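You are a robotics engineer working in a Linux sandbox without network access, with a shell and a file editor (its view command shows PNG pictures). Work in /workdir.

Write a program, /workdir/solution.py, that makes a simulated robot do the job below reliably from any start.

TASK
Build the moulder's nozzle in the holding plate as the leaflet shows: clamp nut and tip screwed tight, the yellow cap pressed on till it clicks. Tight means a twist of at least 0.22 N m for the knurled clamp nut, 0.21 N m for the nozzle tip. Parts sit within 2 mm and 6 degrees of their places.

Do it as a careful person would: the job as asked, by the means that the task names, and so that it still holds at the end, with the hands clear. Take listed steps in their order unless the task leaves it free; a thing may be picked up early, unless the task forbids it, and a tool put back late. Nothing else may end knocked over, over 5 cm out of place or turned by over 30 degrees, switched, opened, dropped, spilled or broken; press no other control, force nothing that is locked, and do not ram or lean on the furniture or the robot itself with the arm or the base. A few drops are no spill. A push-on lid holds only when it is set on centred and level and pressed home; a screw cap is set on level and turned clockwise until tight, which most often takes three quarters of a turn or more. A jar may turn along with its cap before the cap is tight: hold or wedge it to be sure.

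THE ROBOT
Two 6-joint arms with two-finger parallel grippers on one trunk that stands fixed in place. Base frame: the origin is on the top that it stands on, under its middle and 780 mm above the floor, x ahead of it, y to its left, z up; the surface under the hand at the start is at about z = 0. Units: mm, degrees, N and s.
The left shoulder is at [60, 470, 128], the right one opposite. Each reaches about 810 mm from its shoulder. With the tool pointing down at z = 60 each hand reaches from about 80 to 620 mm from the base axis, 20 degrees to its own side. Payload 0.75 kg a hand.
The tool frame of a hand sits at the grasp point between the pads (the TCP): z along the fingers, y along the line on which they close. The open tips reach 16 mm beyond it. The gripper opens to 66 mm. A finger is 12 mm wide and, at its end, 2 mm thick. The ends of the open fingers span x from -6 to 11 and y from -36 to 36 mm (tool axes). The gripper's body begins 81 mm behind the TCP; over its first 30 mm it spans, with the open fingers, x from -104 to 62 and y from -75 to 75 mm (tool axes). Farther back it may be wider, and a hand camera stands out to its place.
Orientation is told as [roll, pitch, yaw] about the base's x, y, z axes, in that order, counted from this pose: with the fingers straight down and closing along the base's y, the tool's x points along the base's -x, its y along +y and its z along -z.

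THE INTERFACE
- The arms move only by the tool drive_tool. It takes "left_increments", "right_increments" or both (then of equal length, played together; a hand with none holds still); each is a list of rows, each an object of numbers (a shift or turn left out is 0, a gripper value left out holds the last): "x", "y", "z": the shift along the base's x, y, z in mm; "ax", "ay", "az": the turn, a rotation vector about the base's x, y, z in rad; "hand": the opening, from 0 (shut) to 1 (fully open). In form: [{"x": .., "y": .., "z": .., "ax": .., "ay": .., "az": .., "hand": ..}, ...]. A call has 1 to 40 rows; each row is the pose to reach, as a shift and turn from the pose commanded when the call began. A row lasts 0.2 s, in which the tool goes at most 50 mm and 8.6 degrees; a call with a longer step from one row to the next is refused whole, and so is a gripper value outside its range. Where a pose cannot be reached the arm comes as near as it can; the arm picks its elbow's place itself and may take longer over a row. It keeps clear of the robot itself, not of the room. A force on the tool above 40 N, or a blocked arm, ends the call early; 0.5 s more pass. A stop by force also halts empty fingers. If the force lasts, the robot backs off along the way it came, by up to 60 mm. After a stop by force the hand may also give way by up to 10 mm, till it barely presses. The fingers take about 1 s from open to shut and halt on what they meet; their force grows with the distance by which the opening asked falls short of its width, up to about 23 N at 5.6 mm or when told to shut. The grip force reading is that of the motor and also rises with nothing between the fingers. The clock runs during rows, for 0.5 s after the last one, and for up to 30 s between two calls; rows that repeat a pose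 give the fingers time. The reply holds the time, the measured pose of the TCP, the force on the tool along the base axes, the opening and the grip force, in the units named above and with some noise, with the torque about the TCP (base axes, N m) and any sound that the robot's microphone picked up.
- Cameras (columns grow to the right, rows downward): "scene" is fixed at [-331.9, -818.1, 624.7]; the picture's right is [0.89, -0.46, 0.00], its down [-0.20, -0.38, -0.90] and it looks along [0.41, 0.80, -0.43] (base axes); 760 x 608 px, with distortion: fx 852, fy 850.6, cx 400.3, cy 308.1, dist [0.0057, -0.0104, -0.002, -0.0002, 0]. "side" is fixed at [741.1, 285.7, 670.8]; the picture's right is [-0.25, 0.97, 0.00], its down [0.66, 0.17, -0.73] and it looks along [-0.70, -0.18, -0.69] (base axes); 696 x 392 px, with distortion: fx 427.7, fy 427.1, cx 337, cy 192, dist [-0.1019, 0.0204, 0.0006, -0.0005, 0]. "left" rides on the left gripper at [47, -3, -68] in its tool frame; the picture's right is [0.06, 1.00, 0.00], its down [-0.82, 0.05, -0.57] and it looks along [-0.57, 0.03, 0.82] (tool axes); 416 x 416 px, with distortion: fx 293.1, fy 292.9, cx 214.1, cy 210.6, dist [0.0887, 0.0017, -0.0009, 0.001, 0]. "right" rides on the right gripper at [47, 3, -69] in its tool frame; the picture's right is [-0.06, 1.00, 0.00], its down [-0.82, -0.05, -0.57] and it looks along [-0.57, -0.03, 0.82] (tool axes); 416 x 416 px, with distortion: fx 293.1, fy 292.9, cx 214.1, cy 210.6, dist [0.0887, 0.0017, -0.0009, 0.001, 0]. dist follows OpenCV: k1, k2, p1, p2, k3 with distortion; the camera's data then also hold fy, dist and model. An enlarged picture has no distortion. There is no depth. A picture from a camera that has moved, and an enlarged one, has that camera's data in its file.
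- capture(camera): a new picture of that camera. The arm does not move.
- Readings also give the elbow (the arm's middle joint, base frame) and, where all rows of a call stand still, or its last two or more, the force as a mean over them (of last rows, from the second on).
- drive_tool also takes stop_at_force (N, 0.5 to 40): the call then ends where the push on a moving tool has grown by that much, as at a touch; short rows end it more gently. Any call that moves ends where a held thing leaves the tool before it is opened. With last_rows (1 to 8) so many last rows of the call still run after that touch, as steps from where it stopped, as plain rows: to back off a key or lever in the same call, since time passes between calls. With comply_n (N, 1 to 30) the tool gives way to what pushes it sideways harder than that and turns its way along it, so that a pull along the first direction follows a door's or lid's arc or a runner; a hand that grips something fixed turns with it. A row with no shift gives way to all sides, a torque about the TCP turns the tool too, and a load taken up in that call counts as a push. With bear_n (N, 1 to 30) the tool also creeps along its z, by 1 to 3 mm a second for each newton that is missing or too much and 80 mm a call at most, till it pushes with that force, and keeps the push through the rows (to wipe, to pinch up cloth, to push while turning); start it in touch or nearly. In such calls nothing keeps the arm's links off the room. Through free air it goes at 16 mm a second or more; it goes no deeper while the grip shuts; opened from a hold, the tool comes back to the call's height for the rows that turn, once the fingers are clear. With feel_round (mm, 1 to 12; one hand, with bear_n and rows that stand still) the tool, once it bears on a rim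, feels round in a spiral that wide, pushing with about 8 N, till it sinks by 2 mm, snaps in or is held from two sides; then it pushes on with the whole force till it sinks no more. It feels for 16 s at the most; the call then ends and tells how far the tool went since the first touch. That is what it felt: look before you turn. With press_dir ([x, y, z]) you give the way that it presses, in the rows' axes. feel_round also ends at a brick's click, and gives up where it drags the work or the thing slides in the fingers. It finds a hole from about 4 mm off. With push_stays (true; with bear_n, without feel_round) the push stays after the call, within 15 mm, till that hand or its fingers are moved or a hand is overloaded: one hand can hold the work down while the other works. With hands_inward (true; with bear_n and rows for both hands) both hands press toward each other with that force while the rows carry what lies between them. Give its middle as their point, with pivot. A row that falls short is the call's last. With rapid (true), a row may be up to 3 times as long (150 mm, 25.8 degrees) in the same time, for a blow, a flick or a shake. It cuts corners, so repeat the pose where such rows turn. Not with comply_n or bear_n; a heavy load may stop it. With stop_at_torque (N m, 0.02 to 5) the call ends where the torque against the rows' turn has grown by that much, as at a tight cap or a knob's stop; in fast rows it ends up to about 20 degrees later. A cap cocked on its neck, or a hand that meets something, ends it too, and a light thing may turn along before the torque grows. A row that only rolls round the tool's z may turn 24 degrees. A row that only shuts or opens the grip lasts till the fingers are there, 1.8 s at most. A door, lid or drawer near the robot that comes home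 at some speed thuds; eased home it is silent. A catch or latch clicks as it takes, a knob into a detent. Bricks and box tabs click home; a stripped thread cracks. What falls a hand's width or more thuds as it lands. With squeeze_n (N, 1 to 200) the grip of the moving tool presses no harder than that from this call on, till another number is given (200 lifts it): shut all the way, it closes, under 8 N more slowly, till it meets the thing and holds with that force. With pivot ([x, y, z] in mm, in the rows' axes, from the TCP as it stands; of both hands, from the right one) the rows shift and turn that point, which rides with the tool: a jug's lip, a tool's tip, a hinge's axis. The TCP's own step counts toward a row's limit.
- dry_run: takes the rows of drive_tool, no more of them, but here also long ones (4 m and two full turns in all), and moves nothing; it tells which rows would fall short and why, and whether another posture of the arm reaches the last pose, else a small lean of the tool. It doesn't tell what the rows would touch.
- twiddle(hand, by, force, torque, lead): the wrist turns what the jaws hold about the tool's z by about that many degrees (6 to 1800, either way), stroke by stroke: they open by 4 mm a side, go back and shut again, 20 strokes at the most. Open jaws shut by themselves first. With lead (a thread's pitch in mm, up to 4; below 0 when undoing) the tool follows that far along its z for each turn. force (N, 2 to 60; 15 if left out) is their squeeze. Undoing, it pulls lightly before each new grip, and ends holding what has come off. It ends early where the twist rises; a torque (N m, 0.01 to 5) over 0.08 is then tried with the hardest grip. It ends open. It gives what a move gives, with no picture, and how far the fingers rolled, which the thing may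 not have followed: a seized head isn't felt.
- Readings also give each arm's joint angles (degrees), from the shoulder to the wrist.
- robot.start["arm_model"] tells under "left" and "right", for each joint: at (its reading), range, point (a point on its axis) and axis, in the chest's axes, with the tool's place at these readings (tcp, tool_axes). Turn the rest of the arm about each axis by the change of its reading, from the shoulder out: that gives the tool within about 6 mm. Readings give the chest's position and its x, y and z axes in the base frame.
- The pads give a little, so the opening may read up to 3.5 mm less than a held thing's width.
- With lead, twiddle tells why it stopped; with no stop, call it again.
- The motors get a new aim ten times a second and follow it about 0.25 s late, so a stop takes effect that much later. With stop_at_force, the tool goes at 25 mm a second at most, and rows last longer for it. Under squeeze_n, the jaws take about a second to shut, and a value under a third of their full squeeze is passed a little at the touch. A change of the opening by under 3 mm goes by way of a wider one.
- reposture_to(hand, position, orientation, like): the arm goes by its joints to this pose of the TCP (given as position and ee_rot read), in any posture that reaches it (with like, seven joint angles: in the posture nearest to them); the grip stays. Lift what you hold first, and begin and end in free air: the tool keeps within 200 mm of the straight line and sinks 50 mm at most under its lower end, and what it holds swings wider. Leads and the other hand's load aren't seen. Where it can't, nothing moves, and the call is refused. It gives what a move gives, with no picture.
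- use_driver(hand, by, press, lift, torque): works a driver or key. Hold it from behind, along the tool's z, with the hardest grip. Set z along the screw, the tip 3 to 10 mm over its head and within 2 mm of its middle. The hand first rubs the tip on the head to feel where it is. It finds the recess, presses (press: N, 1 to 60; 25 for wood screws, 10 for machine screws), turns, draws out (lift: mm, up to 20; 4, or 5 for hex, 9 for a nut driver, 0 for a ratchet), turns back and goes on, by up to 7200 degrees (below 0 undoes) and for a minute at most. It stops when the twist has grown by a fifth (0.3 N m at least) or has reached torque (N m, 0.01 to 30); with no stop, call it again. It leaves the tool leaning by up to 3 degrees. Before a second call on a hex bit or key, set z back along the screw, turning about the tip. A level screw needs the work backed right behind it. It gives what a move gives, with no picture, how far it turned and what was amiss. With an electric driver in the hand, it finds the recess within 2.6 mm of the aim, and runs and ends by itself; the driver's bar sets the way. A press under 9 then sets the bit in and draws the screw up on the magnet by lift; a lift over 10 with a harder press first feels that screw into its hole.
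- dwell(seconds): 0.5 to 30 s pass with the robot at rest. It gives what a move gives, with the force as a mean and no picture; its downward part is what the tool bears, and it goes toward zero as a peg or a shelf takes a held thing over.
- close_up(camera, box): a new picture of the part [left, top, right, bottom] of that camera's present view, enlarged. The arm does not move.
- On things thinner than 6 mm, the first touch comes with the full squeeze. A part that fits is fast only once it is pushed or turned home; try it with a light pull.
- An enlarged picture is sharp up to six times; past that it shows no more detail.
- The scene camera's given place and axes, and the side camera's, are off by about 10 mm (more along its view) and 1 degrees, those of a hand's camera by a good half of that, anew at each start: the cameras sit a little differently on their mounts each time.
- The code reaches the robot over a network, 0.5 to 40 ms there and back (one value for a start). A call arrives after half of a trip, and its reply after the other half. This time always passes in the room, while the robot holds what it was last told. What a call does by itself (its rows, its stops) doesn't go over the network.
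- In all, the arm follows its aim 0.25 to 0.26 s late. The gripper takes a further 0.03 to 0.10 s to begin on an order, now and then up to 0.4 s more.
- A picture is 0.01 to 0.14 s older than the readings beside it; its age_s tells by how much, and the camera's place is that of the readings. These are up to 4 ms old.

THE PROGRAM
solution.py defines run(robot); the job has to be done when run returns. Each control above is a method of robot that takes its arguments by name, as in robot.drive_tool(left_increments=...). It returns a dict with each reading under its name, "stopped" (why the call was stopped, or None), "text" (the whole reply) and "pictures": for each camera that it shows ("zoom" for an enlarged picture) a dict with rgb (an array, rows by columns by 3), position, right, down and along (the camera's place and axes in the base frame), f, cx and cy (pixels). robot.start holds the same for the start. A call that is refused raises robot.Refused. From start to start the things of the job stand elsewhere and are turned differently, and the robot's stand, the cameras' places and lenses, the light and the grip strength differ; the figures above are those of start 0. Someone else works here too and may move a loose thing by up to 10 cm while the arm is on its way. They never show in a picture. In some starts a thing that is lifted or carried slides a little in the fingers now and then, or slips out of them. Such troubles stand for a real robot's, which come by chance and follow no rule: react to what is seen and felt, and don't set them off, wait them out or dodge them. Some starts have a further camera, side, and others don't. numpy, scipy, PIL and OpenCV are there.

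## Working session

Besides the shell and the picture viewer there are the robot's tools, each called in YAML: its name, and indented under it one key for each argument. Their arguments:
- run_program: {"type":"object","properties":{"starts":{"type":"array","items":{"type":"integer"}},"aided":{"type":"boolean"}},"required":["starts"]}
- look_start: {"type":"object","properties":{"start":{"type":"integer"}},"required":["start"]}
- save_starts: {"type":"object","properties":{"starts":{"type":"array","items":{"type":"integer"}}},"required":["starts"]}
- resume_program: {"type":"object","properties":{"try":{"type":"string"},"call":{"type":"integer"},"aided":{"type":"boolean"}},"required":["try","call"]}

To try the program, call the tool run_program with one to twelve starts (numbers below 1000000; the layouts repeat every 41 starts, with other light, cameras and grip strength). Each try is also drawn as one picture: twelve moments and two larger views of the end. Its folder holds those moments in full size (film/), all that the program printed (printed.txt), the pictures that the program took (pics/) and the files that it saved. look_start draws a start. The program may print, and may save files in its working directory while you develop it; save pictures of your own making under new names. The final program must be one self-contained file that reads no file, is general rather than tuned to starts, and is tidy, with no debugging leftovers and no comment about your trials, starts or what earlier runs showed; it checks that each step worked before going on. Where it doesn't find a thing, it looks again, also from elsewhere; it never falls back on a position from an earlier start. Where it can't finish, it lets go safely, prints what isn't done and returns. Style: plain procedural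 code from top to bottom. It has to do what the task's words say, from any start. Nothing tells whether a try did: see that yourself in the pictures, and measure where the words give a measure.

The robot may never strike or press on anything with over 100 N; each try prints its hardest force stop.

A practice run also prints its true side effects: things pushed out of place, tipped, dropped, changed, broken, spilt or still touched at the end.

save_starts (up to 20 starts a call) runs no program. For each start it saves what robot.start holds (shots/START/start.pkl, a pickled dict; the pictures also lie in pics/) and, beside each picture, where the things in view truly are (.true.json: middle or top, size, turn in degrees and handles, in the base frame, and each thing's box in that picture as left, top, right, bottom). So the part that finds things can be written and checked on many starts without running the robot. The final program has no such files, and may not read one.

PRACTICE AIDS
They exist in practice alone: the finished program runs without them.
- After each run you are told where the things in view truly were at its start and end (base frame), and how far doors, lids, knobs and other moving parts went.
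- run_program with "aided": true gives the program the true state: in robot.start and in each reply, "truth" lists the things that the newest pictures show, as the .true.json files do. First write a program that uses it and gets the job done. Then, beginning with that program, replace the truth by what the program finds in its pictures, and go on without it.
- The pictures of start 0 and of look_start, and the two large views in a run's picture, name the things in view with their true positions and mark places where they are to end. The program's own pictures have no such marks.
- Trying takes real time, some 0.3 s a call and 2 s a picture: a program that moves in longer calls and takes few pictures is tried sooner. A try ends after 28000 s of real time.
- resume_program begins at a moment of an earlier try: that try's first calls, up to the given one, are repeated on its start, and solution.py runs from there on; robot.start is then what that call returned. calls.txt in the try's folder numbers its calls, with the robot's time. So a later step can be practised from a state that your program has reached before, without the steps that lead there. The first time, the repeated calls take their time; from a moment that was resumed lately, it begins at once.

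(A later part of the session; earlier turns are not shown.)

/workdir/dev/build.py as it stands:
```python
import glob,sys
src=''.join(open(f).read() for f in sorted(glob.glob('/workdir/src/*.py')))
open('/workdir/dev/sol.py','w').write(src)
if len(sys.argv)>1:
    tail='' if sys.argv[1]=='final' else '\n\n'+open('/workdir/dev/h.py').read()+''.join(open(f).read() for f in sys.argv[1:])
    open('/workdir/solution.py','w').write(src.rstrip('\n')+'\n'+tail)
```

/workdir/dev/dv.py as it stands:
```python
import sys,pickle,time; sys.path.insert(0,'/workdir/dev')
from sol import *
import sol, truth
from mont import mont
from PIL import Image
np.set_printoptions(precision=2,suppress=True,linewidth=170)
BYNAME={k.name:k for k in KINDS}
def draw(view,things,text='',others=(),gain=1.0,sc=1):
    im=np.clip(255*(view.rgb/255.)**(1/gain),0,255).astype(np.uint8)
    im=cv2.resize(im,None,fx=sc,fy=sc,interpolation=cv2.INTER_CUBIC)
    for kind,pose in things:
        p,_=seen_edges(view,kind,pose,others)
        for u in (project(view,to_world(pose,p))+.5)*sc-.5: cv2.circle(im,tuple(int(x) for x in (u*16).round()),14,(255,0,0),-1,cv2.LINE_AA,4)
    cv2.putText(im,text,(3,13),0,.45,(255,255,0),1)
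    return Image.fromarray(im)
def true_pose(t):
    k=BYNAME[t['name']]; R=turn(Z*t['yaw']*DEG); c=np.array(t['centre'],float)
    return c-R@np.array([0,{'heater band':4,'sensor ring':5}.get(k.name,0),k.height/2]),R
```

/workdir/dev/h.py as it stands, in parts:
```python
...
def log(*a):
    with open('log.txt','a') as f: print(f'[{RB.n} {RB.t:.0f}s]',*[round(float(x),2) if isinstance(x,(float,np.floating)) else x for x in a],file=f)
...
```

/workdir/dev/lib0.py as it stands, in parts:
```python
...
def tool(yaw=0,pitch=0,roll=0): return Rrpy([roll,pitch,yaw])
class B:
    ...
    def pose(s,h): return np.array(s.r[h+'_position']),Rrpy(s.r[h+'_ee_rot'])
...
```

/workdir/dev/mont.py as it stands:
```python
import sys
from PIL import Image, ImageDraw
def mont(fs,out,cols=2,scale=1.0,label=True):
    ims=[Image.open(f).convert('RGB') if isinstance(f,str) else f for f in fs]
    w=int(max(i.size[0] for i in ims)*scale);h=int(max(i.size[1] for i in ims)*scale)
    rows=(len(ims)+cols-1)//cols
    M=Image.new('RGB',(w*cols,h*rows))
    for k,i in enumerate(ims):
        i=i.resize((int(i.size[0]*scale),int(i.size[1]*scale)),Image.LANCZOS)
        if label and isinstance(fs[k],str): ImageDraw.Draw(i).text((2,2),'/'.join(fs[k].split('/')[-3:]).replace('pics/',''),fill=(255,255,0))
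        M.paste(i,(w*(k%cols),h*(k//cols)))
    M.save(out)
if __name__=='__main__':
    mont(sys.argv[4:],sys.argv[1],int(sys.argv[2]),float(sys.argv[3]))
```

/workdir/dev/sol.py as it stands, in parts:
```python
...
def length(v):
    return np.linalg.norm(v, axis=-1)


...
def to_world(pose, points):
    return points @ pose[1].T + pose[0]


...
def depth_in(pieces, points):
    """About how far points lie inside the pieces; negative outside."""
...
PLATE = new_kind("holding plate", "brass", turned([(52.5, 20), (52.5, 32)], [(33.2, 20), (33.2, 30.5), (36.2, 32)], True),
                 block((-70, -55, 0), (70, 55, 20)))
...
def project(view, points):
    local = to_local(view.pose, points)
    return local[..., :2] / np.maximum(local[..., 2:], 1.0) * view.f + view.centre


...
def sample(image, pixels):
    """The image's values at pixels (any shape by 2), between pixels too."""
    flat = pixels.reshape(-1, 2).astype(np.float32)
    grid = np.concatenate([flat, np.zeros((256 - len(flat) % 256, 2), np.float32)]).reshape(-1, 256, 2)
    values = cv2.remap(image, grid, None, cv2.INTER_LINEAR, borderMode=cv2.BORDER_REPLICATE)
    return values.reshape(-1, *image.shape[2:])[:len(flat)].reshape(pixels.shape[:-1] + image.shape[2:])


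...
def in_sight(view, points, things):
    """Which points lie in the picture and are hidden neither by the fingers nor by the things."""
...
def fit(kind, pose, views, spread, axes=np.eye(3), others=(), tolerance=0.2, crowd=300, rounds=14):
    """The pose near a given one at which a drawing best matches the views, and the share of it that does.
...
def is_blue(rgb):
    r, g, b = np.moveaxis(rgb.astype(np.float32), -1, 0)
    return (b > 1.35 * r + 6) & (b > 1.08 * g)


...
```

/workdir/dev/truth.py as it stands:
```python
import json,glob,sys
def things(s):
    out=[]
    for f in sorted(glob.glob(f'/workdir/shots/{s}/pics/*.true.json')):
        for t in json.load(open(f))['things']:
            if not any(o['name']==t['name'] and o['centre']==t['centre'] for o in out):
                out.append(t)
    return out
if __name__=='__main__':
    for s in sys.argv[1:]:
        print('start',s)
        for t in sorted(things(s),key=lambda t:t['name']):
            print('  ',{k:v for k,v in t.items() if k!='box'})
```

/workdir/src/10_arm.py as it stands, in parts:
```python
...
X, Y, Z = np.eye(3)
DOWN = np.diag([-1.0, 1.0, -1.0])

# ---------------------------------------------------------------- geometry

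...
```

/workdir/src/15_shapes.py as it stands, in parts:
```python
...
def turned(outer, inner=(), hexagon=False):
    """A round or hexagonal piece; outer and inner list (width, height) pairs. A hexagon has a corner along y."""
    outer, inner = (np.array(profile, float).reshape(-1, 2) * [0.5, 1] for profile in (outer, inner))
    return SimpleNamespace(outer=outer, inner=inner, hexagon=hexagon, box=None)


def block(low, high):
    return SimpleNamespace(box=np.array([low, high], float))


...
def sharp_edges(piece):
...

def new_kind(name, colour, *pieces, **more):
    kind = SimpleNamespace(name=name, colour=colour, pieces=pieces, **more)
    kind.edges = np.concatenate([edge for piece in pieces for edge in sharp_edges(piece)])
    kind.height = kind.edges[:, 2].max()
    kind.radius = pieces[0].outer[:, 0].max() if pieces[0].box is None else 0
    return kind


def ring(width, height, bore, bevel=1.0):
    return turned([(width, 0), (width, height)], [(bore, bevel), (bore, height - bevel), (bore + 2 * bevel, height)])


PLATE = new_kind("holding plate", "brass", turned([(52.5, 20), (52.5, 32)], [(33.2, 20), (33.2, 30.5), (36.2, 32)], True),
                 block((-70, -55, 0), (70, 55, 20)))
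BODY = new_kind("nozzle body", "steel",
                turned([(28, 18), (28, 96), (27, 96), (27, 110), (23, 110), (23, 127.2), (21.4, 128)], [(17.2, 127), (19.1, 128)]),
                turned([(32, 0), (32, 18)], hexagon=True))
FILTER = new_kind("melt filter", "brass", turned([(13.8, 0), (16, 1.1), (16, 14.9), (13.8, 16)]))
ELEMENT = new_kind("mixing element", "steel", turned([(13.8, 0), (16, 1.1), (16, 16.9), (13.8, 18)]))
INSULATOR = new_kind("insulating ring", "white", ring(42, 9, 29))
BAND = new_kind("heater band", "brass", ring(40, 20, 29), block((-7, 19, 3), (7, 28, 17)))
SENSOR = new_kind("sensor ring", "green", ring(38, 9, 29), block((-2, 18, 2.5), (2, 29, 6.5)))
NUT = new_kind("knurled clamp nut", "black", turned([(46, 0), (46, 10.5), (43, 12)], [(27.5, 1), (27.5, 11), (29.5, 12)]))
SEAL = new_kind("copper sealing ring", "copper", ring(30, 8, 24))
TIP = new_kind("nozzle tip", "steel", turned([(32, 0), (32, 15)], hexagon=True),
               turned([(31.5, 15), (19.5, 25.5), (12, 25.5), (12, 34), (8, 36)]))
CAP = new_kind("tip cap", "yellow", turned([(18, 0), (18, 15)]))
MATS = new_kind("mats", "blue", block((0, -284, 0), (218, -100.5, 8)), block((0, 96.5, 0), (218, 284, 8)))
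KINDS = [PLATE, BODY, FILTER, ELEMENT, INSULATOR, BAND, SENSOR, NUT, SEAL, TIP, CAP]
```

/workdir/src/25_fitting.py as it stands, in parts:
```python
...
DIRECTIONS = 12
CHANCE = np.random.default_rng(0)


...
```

View /workdir/dev/m1.png

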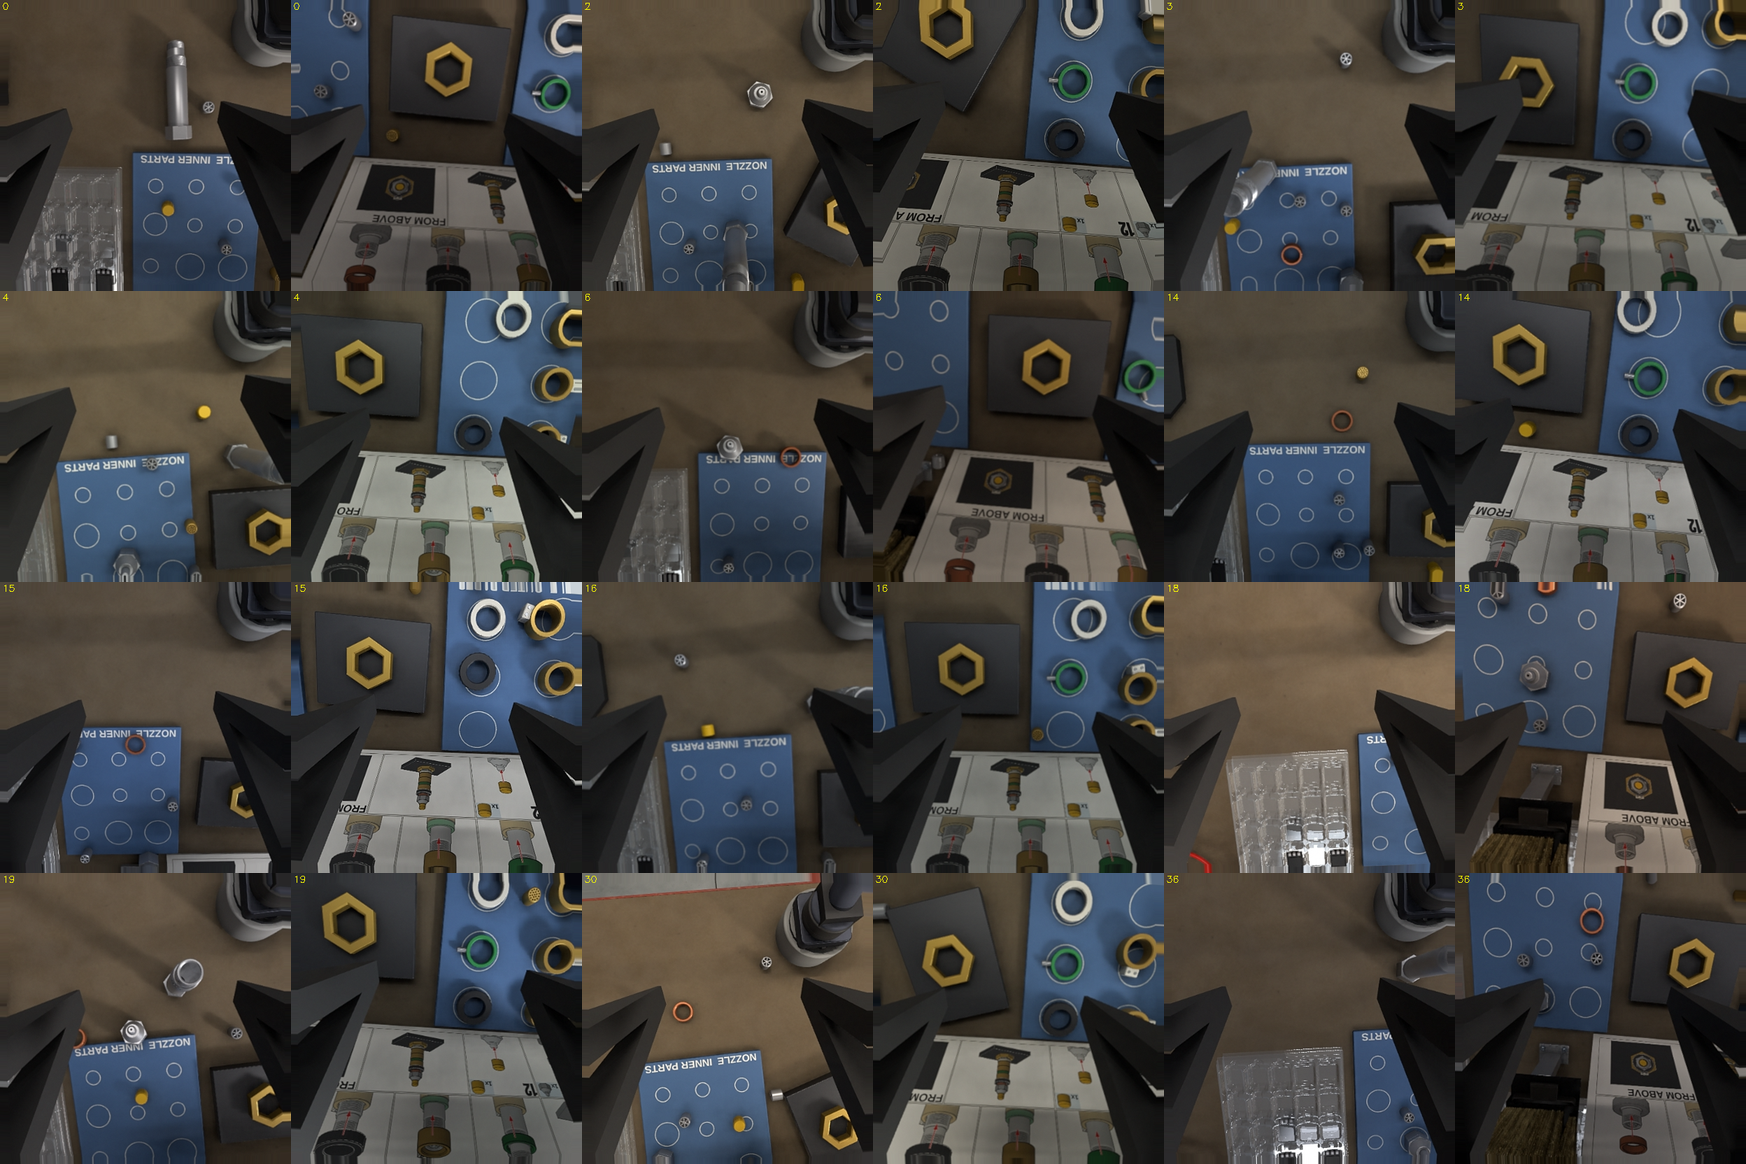

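```bash
cd /workdir/dev && cat > s3.py <<'E'
from dv import *
import collections
S=collections.defaultdict(list); P={}
rng=np.random.default_rng(0)
for s in (0,2,3,4,6,14,15,16,18,19,30,36):
    arms,views,st=pickle.load(open(f'/workdir/runs/010_start{s}/cal.pkl','rb'))
    wb={a.side:np.median(np.concatenate([v.rgb[is_blue(v.rgb)] for v in views if v.arm.side==a.side]),0) for a in arms}
    def col(v,p): return (sample(cv2.GaussianBlur(v.rgb,(0,0),.8),project(v,p))+3.)/(wb[v.arm.side]+3)*[.58,.77,1.04]
    P[s]=[]; sh=[]
    for t in truth.things(s):
        if t['name'] not in BYNAME or t['tilt']>3: continue
        k=BYNAME[t['name']]; p=true_pose(t)
        vs=sorted([v for v in views if in_sight(v,p[0][None]+Z*k.height,[])[0]],key=lambda v:length(v.pose[0]-p[0]))[:4]
        p,share=fit(k,p,vs,(5,5,1.5,0,0,3),tolerance=.5,rounds=10,crowd=200); sh.append(f'{k.name.split()[-1]}:{share:.2f}/{len(vs)}')
        P[s].append((k.name,p,share))
        c=rng.uniform([-30,-30,0],[30,30,k.height],(4000,3)); c=c[depth_in(k.pieces[:1],c)>.8][:60]; c=to_world(p,c)
        for v in vs: S[k.name]+=list(col(v,c)[in_sight(v,c,[])])
        if k is PLATE:
            c=to_world(p,rng.uniform([40,-50,20],[65,50,20],(60,3)))
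            for v in vs: S['slab']+=list(col(v,c)[in_sight(v,c,[])])
    c=to_world(st,rng.uniform([-80,-280,0],[215,280,0],(300,3)))
    for v in views[:12]: S['ground']+=list(col(v,c)[in_sight(v,c,[])])
    print(s,*sh)
pickle.dump((dict(S),P),open('cols.pkl','wb'))
E
time python3 s3.py
cat > s4.py <<'E'
from dv import *
S,P=pickle.load(open('cols.pkl','rb'))
ims=[]
for n,c in S.items():
    c=np.log(np.array(c)); a=c[:,0]-c[:,1]; b=c[:,2]-c[:,1]; l=c[:,1]
    print(n,len(c),*[np.percentile(x,[10,50,90]) for x in (a,b,l)])
    im=np.full((400,300,3),255,np.uint8)
    for g in np.arange(-2,2,.25): cv2.line(im,(int(150+g*130),0),(int(150+g*130),400),(225,)*3 if g else (0,0,0)); cv2.line(im,(0,int(100-g*130)),(300,int(100-g*130)),(225,)*3 if g else (0,0,0))
    for x,y,cc in zip(a,b,np.exp(c)): cv2.circle(im,(int(150+x*130),int(100-y*130)),0,tuple(int(min(220,q*100)) for q in cc),-1)
    cv2.putText(im,n,(3,13),0,.45,(255,0,0),1); ims.append(Image.fromarray(im))
mont(ims,'m1.png',5)
E
python3 s4.py; python3 - <<'E'
import sys; sys.path.insert(0,'/workdir/dev')
import truth
for s in range(41):
    print(s,[(t['name'].split()[-1] if 'ring' not in t['name'] else t['name'][:6],t['tilt'],[int(x) for x in t['centre']]) for t in truth.things(s) if t['tilt']>2]) if any(t['tilt']>2 for t in truth.things(s)) else 0
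E
```

```text
0 plate:0.64/4 filter:0.71/4 element:0.69/4 element:0.67/4 element:0.63/4 element:0.66/4 ring:0.68/4 band:0.68/4 ring:0.69/4 band:0.65/4 ring:0.67/4 nut:0.64/4 tip:0.60/4 cap:0.72/4
2 plate:0.67/4 body:0.59/4 filter:0.75/4 element:0.65/4 element:0.63/4 element:0.66/4 ring:0.71/4 band:0.69/4 band:0.71/4 ring:0.71/4 band:0.75/4 ring:0.73/4 nut:0.62/4 tip:0.60/4 cap:0.65/4
3 plate:0.56/4 body:0.56/1 filter:0.63/4 element:0.64/4 element:0.60/4 element:0.60/4 element:0.66/4 ring:0.69/4 band:0.62/4 band:0.63/4 ring:0.70/4 band:0.65/4 ring:0.74/4 nut:0.63/4 tip:0.56/4 cap:0.72/4
4 plate:0.62/4 body:0.61/4 filter:0.71/4 element:0.59/4 element:0.57/4 element:0.63/4 ring:0.71/4 band:0.69/4 band:0.67/4 ring:0.72/4 band:0.66/4 nut:0.64/4 tip:0.62/4 cap:0.69/4
6 plate:0.61/4 body:0.55/4 filter:0.65/4 element:0.65/4 element:0.61/4 ring:0.67/4 band:0.63/4 band:0.63/4 ring:0.70/4 band:0.57/4 ring:0.65/4 nut:0.67/4 cap:0.63/4
14 plate:0.62/4 filter:0.59/4 element:0.68/4 element:0.65/4 element:0.65/4 element:0.65/4 ring:0.69/4 band:0.68/4 band:0.67/4 ring:0.70/4 band:0.65/4 ring:0.72/4 nut:0.63/4 tip:0.62/4 cap:0.71/4
15 plate:0.63/4 filter:0.72/4 element:0.70/4 element:0.57/4 element:0.67/4 element:0.65/4 ring:0.72/4 band:0.71/4 band:0.73/4 ring:0.74/4 band:0.68/4 ring:0.71/4 nut:0.72/4 tip:0.54/2 cap:0.70/4
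16 plate:0.61/4 body:0.56/4 filter:0.69/4 element:0.63/4 element:0.63/3 element:0.64/4 element:0.63/4 ring:0.71/4 band:0.66/4 band:0.68/4 ring:0.72/4 band:0.63/4 ring:0.71/4 nut:0.70/4
18 plate:0.63/4 filter:0.65/4 element:0.61/4 element:0.59/4 element:0.71/4 element:0.67/4 ring:0.73/4 band:0.68/4 band:0.72/4 ring:0.72/4 band:0.68/2 ring:0.72/4 nut:0.57/4 tip:0.64/4 cap:0.74/4
19 plate:0.64/4 body:0.59/2 filter:0.72/4 element:0.69/4 element:0.72/4 element:0.68/4 ring:0.71/4 band:0.68/4 band:0.68/4 ring:0.69/4 band:0.66/4 nut:0.63/4 cap:0.65/4
30 plate:0.56/4 body:0.61/3 element:0.73/1 element:0.69/4 element:0.60/4 ring:0.61/4 band:0.64/4 band:0.60/4 ring:0.64/4 band:0.61/4 ring:0.63/4 nut:0.64/4 tip:0.60/3 cap:0.61/4
36 plate:0.64/4 body:0.61/4 filter:0.74/4 element:0.71/4 element:0.70/4 element:0.65/4 element:0.69/4 ring:0.74/4 band:0.73/4 ring:0.73/4 band:0.67/3 ring:0.76/4 nut:0.60/4 tip:0.56/4 cap:0.70/4
holding plate 2815 [0.18 0.21 0.24] [-0.81 -0.72 -0.65] [-0.28  0.15  0.36]
slab 2521 [-0.02  0.    0.02] [0.01 0.03 0.06] [-0.95 -0.73 -0.43]
melt filter 2630 [0.18 0.22 0.26] [-0.78 -0.64 -0.54] [-0.69 -0.06  0.31]
mixing element 9702 [-0.05 -0.01  0.02] [-0.01  0.02  0.09] [-0.68 -0.17  0.23]
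insulating ring 2709 [-0.    0.02  0.04] [-0.06 -0.05 -0.03] [0.32 0.66 0.78]
heater band 7702 [0.14 0.21 0.25] [-0.72 -0.6  -0.4 ] [-0.78  0.02  0.43]
sensor ring 2773 [-0.89 -0.72 -0.44] [-0.52 -0.44 -0.29] [-0.5   0.11  0.29]
copper sealing ring 2337 [0.28 0.45 0.55] [-0.45 -0.31 -0.17] [-0.82 -0.34  0.08]
knurled clamp nut 2603 [-0.09 -0.01  0.02] [0.02 0.05 0.16] [-1.4  -0.94 -0.54]
nozzle tip 1911 [-0.06 -0.01  0.02] [0.   0.03 0.11] [-0.54 -0.21  0.26]
tip cap 2633 [0.18 0.22 0.26] [-1.63 -1.17 -0.81] [-0.33  0.28  0.47]
ground 13967 [-0.31 -0.01  0.15] [-0.24  0.04  0.32] [-0.92 -0.36 -0.04]
nozzle body 1550 [-0.04 -0.    0.03] [-0.01  0.03  0.09] [-0.79 -0.31  0.22]
0 [('body', 91, [87, -123, 15]), ('band', 14, [220, 398, 15])]
2 [('element', 90, [152, -251, 8])]
4 [('element', 90, [149, -203, 8]), ('copper', 25, [398, -143, 10])]
6 [('element', 90, [415, -38, 8]), ('element', 90, [405, -81, 8]), ('tip', 21, [161, -139, 23])]
7 [('element', 90, [156, -183, 8]), ('element', 90, [406, -161, 8])]
9 [('tip', 19, [154, -233, 22])]
11 [('body', 91, [89, -119, 15]), ('band', 16, [217, 297, 15])]
12 [('body', 91, [95, -190, 15]), ('copper', 25, [409, -150, 10])]
13 [('element', 90, [409, -182, 8]), ('band', 14, [216, 303, 14])]
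14 [('body', 71, [436, -280, 38])]
15 [('body', 12, [414, -146, 69])]
16 [('tip', 19, [404, -190, 23]), ('cap', 89, [158, -215, 9])]
17 [('body', 73, [435, -190, 33])]
18 [('body', 37, [445, -64, 61])]
19 [('element', 90, [409, -221, 8]), ('copper', 19, [161, -268, 8]), ('tip', 17, [157, -182, 22])]
20 [('element', 90, [188, -76, 8])]
real	0m35.565s
user	0m35.083s
sys	0m0.867s
Traceback (most recent call last):
  File "<stdin>", line 4, in <module>
KeyError: 'tilt'
```

View /workdir/dev/m1.png

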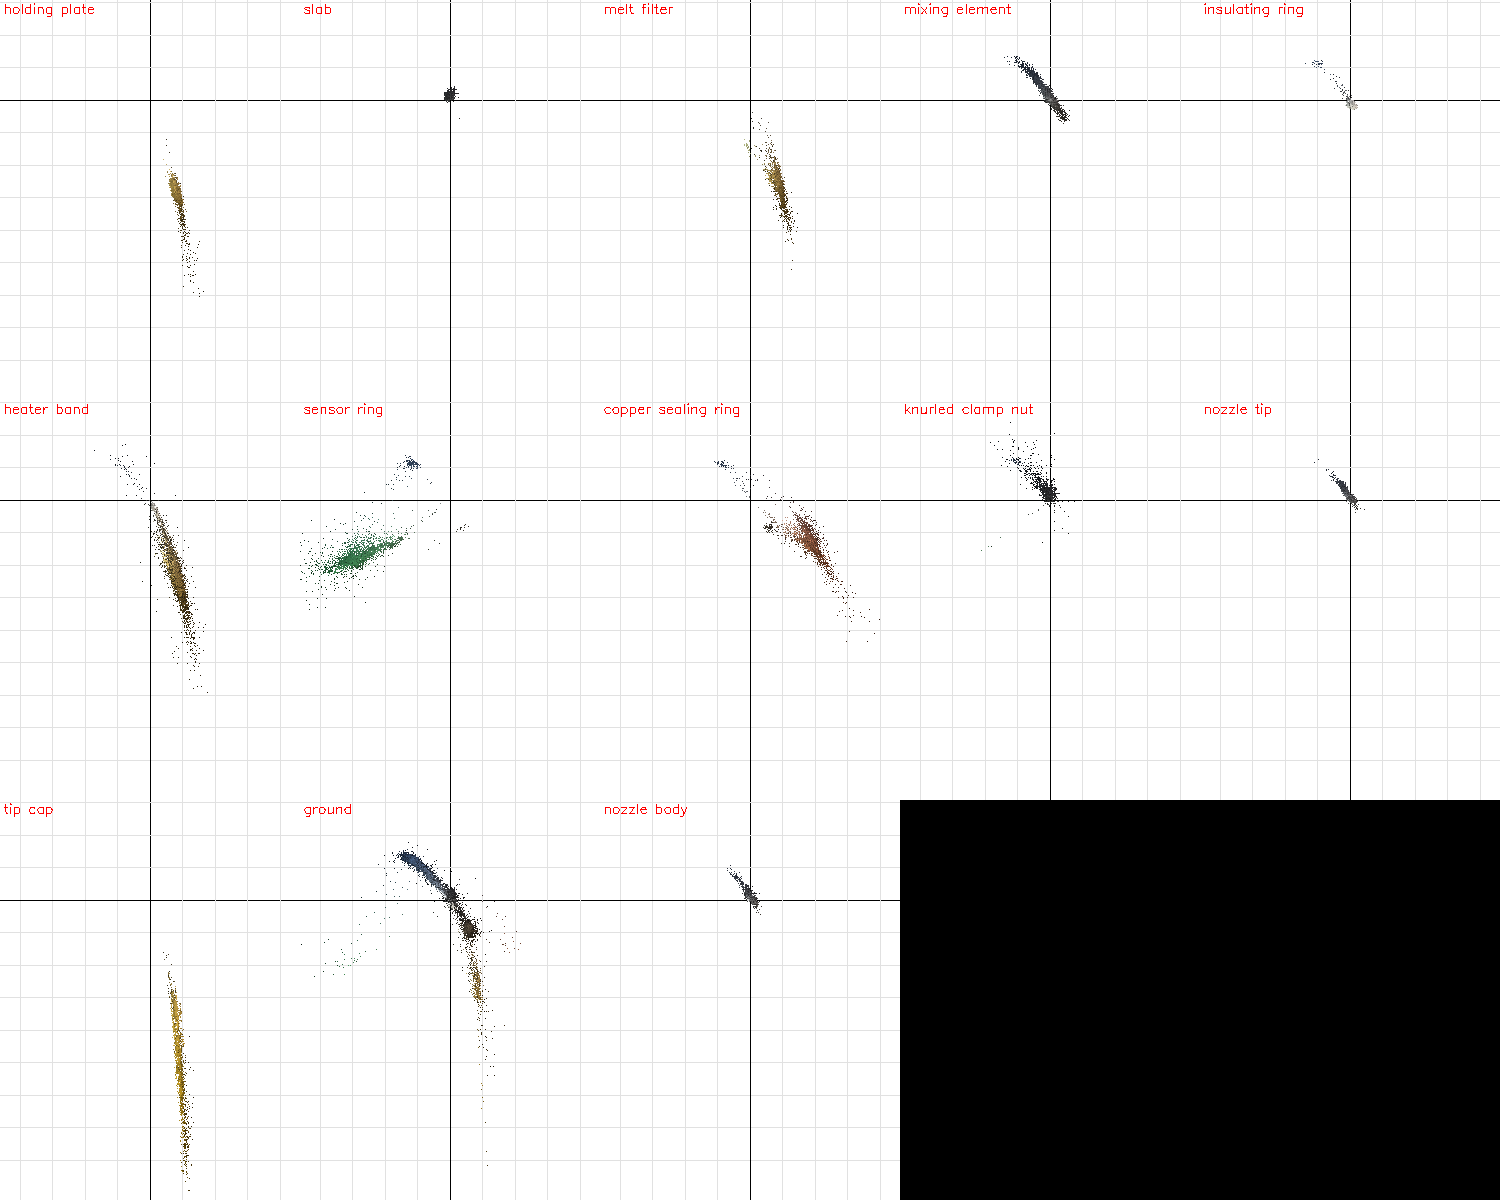

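```bash
cd /workdir/dev && cat > s5.py <<'E'
from dv import *
c=pickle.load(open('closeups.pkl','rb'))
print(type(c),len(c),[x[0] if isinstance(x,(tuple,list)) else x for x in c])
for r in ('015','016','018'):
    v=pickle.load(open(f'../runs/{r}_start3/vs.pkl','rb')); print(r,[x[0] for x in v])
E
python3 s5.py; cat f1.py | head -40; ls ../runs/008_start30 ../runs/008_start30/pics | head -40
```

```text
<class 'list'> 40 ['holding plate', 'holding plate', 'nozzle body', 'nozzle body', 'melt filter', 'melt filter', 'mixing element', 'mixing element', 'copper sealing ring', 'copper sealing ring', 'tip cap', 'tip cap', 'insulating ring', 'insulating ring', 'heater band', 'heater band', 'sensor ring', 'sensor ring', 'knurled clamp nut', 'knurled clamp nut', 'holding plate', 'holding plate', 'nozzle body', 'nozzle body', 'mixing element', 'mixing element', 'copper sealing ring', 'copper sealing ring', 'nozzle tip', 'nozzle tip', 'tip cap', 'tip cap', 'insulating ring', 'insulating ring', 'heater band', 'heater band', 'sensor ring', 'sensor ring', 'knurled clamp nut', 'knurled clamp nut']
015 ['nozzle body', 'nozzle body', 'melt filter', 'melt filter', 'mixing element', 'mixing element', 'mixing element', 'mixing element', 'mixing element', 'mixing element', 'mixing element', 'mixing element']
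016 ['insulating ring', 'insulating ring', 'heater band', 'heater band', 'heater band', 'heater band', 'sensor ring', 'sensor ring', 'heater band', 'heater band', 'knurled clamp nut', 'knurled clamp nut']
018 ['copper sealing ring', 'copper sealing ring', 'copper sealing ring', 'stack copper sealing ring', 'stack copper sealing ring', 'stack copper sealing ring', 'nozzle tip', 'nozzle tip', 'nozzle tip', 'stack nozzle tip', 'stack nozzle tip', 'stack nozzle tip', 'tip cap', 'tip cap', 'tip cap', 'stack tip cap', 'stack tip cap', 'stack tip cap']
from dv import *
ims=[]; keep=[]
for s in (1,30):
    L=pickle.load(open(f'/workdir/runs/008_start{s}/log.pkl','rb')); T=truth.things(s)
    for e in L['log']:
        if e['cam']=='scene' or e['box'] is None: continue
        p=e['pic']; v=SimpleNamespace(rgb=p['rgb'],f=p['f'],centre=np.array([p['cx'],p['cy']]),pose=camera_pose(p),distances=None)
        if p['rgb'].shape[0]!=p['rgb'].shape[1]: continue
        ray=v.pose[1]@sight_lines(v,np.array([208.,208]))
        t=min((t for t in T if t['name']==e['tag']),key=lambda t:angle_between(ray,np.array(t['centre'])-v.pose[0]))
        if t['tilt']>3: continue
        k=BYNAME[t['name']]; t0=time.time()
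        r=[fit(k,true_pose(t),[v],(7,7,5,2,2,3)) for i in range(3)]; pose,sh=max(r,key=lambda r:r[1])
        pose,sh=fit(k,pose,[v],(1,1,2,2,2,3),axes=v.pose[1],tolerance=.1)
        keep.append((k.name,v,pose)); ims.append(draw(v,[(k,pose)],f'{len(ims)} {k.name} {sh:.2f} {[round(x[1],2) for x in r]} {time.time()-t0:.1f}s'.replace('np.float64',''),gain=1.4))
pickle.dump(keep,open('/workdir/dev/closeups.pkl','wb'))
print(len(ims)); mont(ims[:20],'/workdir/dev/m2.png',5,.9)
../runs/008_start30:
calls.txt
film
film.png
log.pkl
pics
printed.txt
solution.py

../runs/008_start30/pics:
000_left.json
000_left.png
000_right.json
000_right.png
000_scene.json
000_scene.png
000_side.json
000_side.png
002_scene.json
002_scene.png
003_zoom.json
003_zoom.png
004_zoom.json
004_zoom.png
005_zoom.json
005_zoom.png
006_zoom.json
006_zoom.png
007_zoom.json
007_zoom.png
008_zoom.json
008_zoom.png
009_zoom.json
009_zoom.png
010_zoom.json
010_zoom.png
011_zoom.json
011_zoom.png
012_zoom.json
012_zoom.png
```

```bash
cd /workdir/dev && cat > s6.py <<'E'
from dv import *
ims=[]
for s in (30,16):
    L=pickle.load(open(f'/workdir/runs/008_start{s}/log.pkl','rb'))
    for e in L['log']:
        if e['cam']=='scene' or e['box'] is None: continue
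        if e['tag'] in (('melt filter','mixing element') if s==30 else ('tip cap','nozzle tip')):
            ims.append(Image.fromarray(np.uint8(255*(e['pic']['rgb']/255.)**.75)).resize((416,416)))
c=pickle.load(open('closeups.pkl','rb'))
for i in (4,5,6,7,15,17,19,9): ims.append(draw(c[i][1],[],str(i),gain=1.3))
print(len(ims)); mont(ims,'m1.png',5,.9)
E
python3 s6.py
```

```text
Traceback (most recent call last):
  File "/workdir/dev/s6.py", line 4, in <module>
    L=pickle.load(open(f'/workdir/runs/008_start{s}/log.pkl','rb'))
                  ~~~~^^^^^^^^^^^^^^^^^^^^^^^^^^^^^^^^^^^^^^^^^^^^
FileNotFoundError: [Errno 2] No such file or directory: '/workdir/runs/008_start16/log.pkl'
```

View /workdir/dev/m1.png

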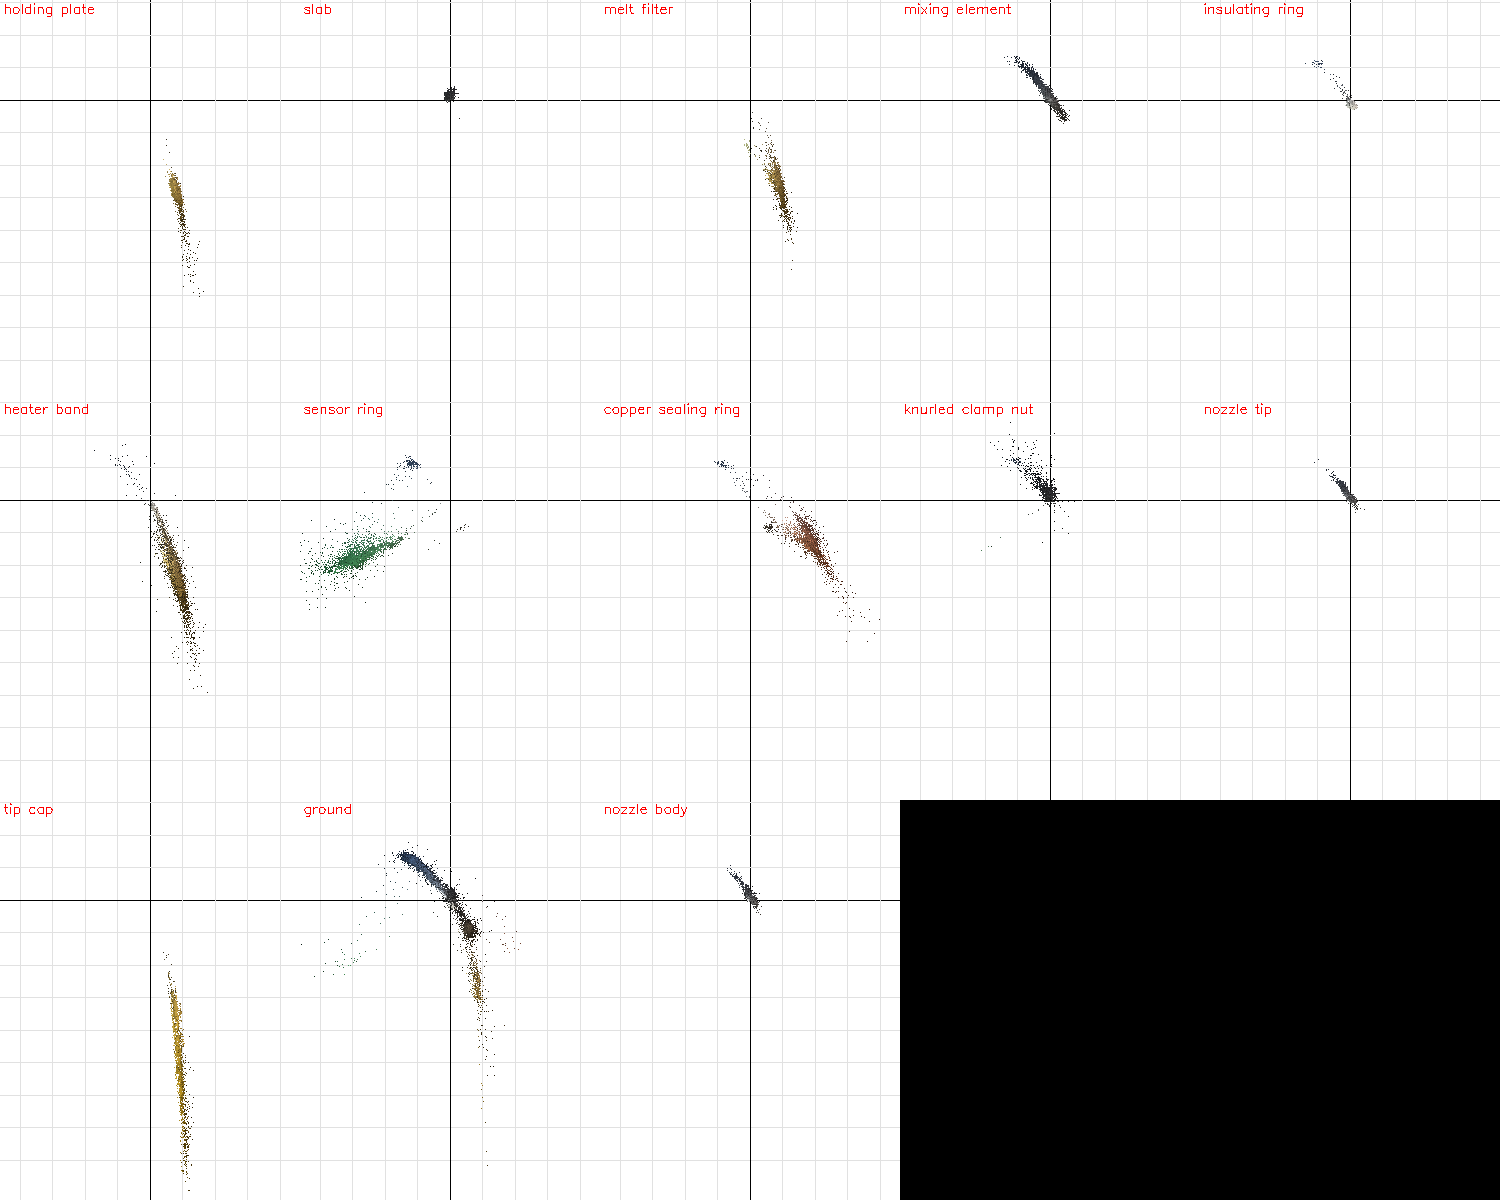

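```bash
cd /workdir/dev && sed -i 's/for s in (30,16)/for s in (30,)/; s/for i in (4,5,6,7,15,17,19,9)/for i in (5,7,15,17,19,9,29,31)/; s/,5,.9)/,6,.7)/' s6.py && python3 s6.py
```

```text
14
```

View /workdir/dev/m1.png

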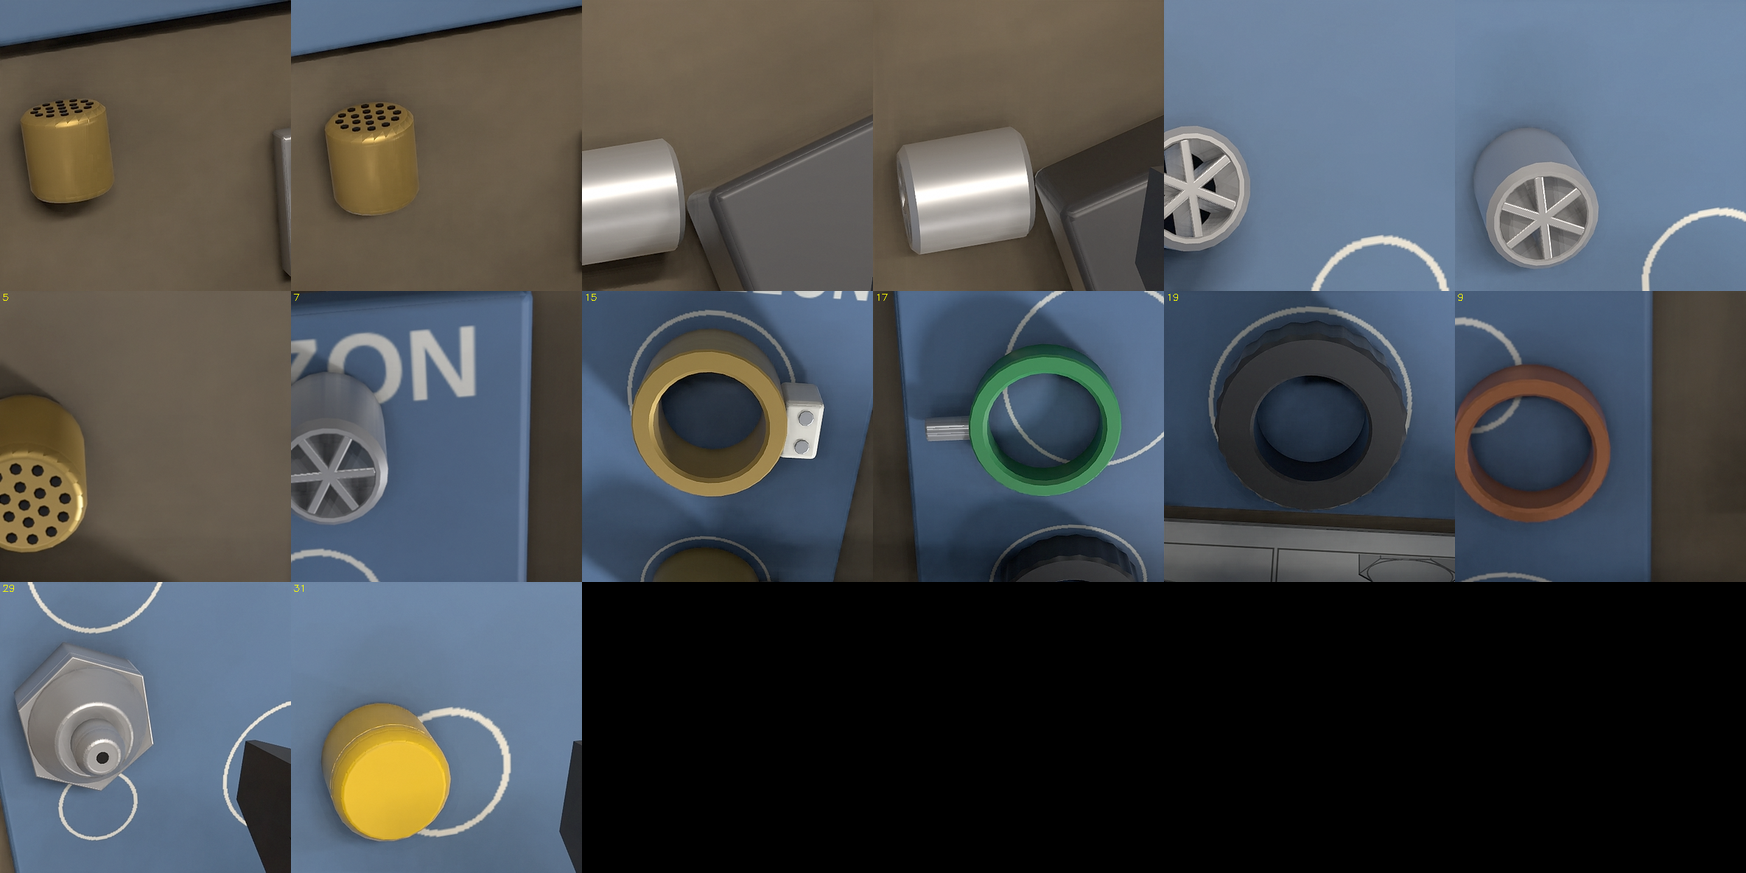

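```bash
cd /workdir && python3 - <<'E'
import re
p='src/15_shapes.py'; s=open(p).read()
i=s.index('def new_kind')
s=s[:i]+'''def new_kind(name, colour, *pieces, **more):
    """A kind of thing, with points on its edges, just under its skin and just outside it."""
    kind = SimpleNamespace(name=name, colour=colour, pieces=pieces, **more)
    kind.edges = np.concatenate([edge for piece in pieces for edge in sharp_edges(piece)])
    low, high = kind.edges[:, :3].min(0), kind.edges[:, :3].max(0)
    kind.height, kind.radius, kind.middle = high[2], high[0], Z * high[2] / 2
    kind.size = length(kind.edges[:, :3] - kind.middle).max()
    points = CHANCE.uniform(low - 8, high + 8, (20000, 3))
    kind.core = points[depth_in(pieces[:1] if colour != "steel" else pieces, points) > 0.8][:90]
    kind.halo = points[abs(depth_in(pieces, points) + 5) < 2][:90]
    return kind


def ring(width, height, bore, bevel=1.0):
    return turned([(width, 0), (width, height)], [(bore, bevel), (bore, height - bevel), (bore + 2 * bevel, height)])


PLATE = new_kind("holding plate", "brass", turned([(52.5, 20), (52.5, 32)], [(33.2, 20), (33.2, 30.5), (36.2, 32)], True),
                 block((-70, -55, 0), (70, 55, 20)))
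BODY = new_kind("nozzle body", "steel",
                turned([(28, 18), (28, 96), (27, 96), (27, 110), (23, 110), (23, 127.2), (21.4, 128)], [(17.2, 127), (19.1, 128)]),
                turned([(32, 0), (32, 18)], hexagon=True))
FILTER = new_kind("melt filter", "brass", turned([(13.8, 0), (16, 1.1), (16, 14.9), (13.8, 16)]))
ELEMENT = new_kind("mixing element", "steel", turned([(14, 0), (16, 1), (16, 17), (14, 18)], [(12.6, 17.9)]))
INSULATOR = new_kind("insulating ring", "white", ring(42, 9, 29))
BAND = new_kind("heater band", "brass", ring(40, 20, 29), block((-8, 19, 3), (8, 28, 17)))
SENSOR = new_kind("sensor ring", "green", ring(38, 9, 29), block((-2.7, 18, 2.5), (2.7, 29, 6.5)))
NUT = new_kind("knurled clamp nut", "black", turned([(45.4, 0), (45.4, 10.5), (43, 12)], [(27.6, 1), (27.6, 11), (29.5, 12)]))
SEAL = new_kind("copper sealing ring", "copper", ring(30, 8, 23.8, 0.8))
TIP = new_kind("nozzle tip", "steel", turned([(32, 0), (32, 15)], [(23, 0), (23, 12), (0, 12)], True),
               turned([(31.5, 15), (19.5, 25.5), (12, 25.5), (12, 34), (8, 36)], [(3.2, 35.9)]))
CAP = new_kind("tip cap", "yellow", turned([(18, 0), (18, 14), (16, 15)]))
MATS = new_kind("mats", "blue", block((0, -284, 0), (218, -100.5, 8)), block((0, 96.5, 0), (218, 284, 8)))
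KINDS = [PLATE, BODY, FILTER, ELEMENT, INSULATOR, BAND, SENSOR, NUT, SEAL, TIP, CAP]


'''
s=s.replace("turned([(32, 0), (32, 15)], [(23, 0), (23, 12), (0, 12)], True)","turned([(32, 0), (32, 15)], hexagon=True)")
open(p,'w').write(s)
p='src/25_fitting.py'; s=open(p).read(); s=s.replace("CHANCE = np.random.default_rng(0)\n",""); open(p,'w').write(s)
p='src/10_arm.py'; s=open(p).read(); s=s.replace("DOWN = np.diag([-1.0, 1.0, -1.0])\n","DOWN = np.diag([-1.0, 1.0, -1.0])\nCHANCE = np.random.default_rng(0)\n"); open(p,'w').write(s)
E
python3 dev/build.py; cd dev; cat > s7.py <<'E'
from dv import *
ims=[]
V=[x for r in ('015','016','018') for x in pickle.load(open(f'../runs/{r}_start3/vs.pkl','rb'))]
for i in (1,3,5,13,15,19,23,26,30,32,38):
    n,v,p=V[i]; k=BYNAME[n]; p,sh=fit(k,p,[v],(1.5,1,1.5,2,4,6),axes=v.tool[1],tolerance=.12)
    ims.append(draw(v,[(k,p)],f'{n} {sh:.2f}',gain=1.3))
ims.append(draw(V[33][1],[],gain=1.3))
mont(ims,'m1.png',4,1.1)
E
python3 s7.py
```

```text
(no output)
```

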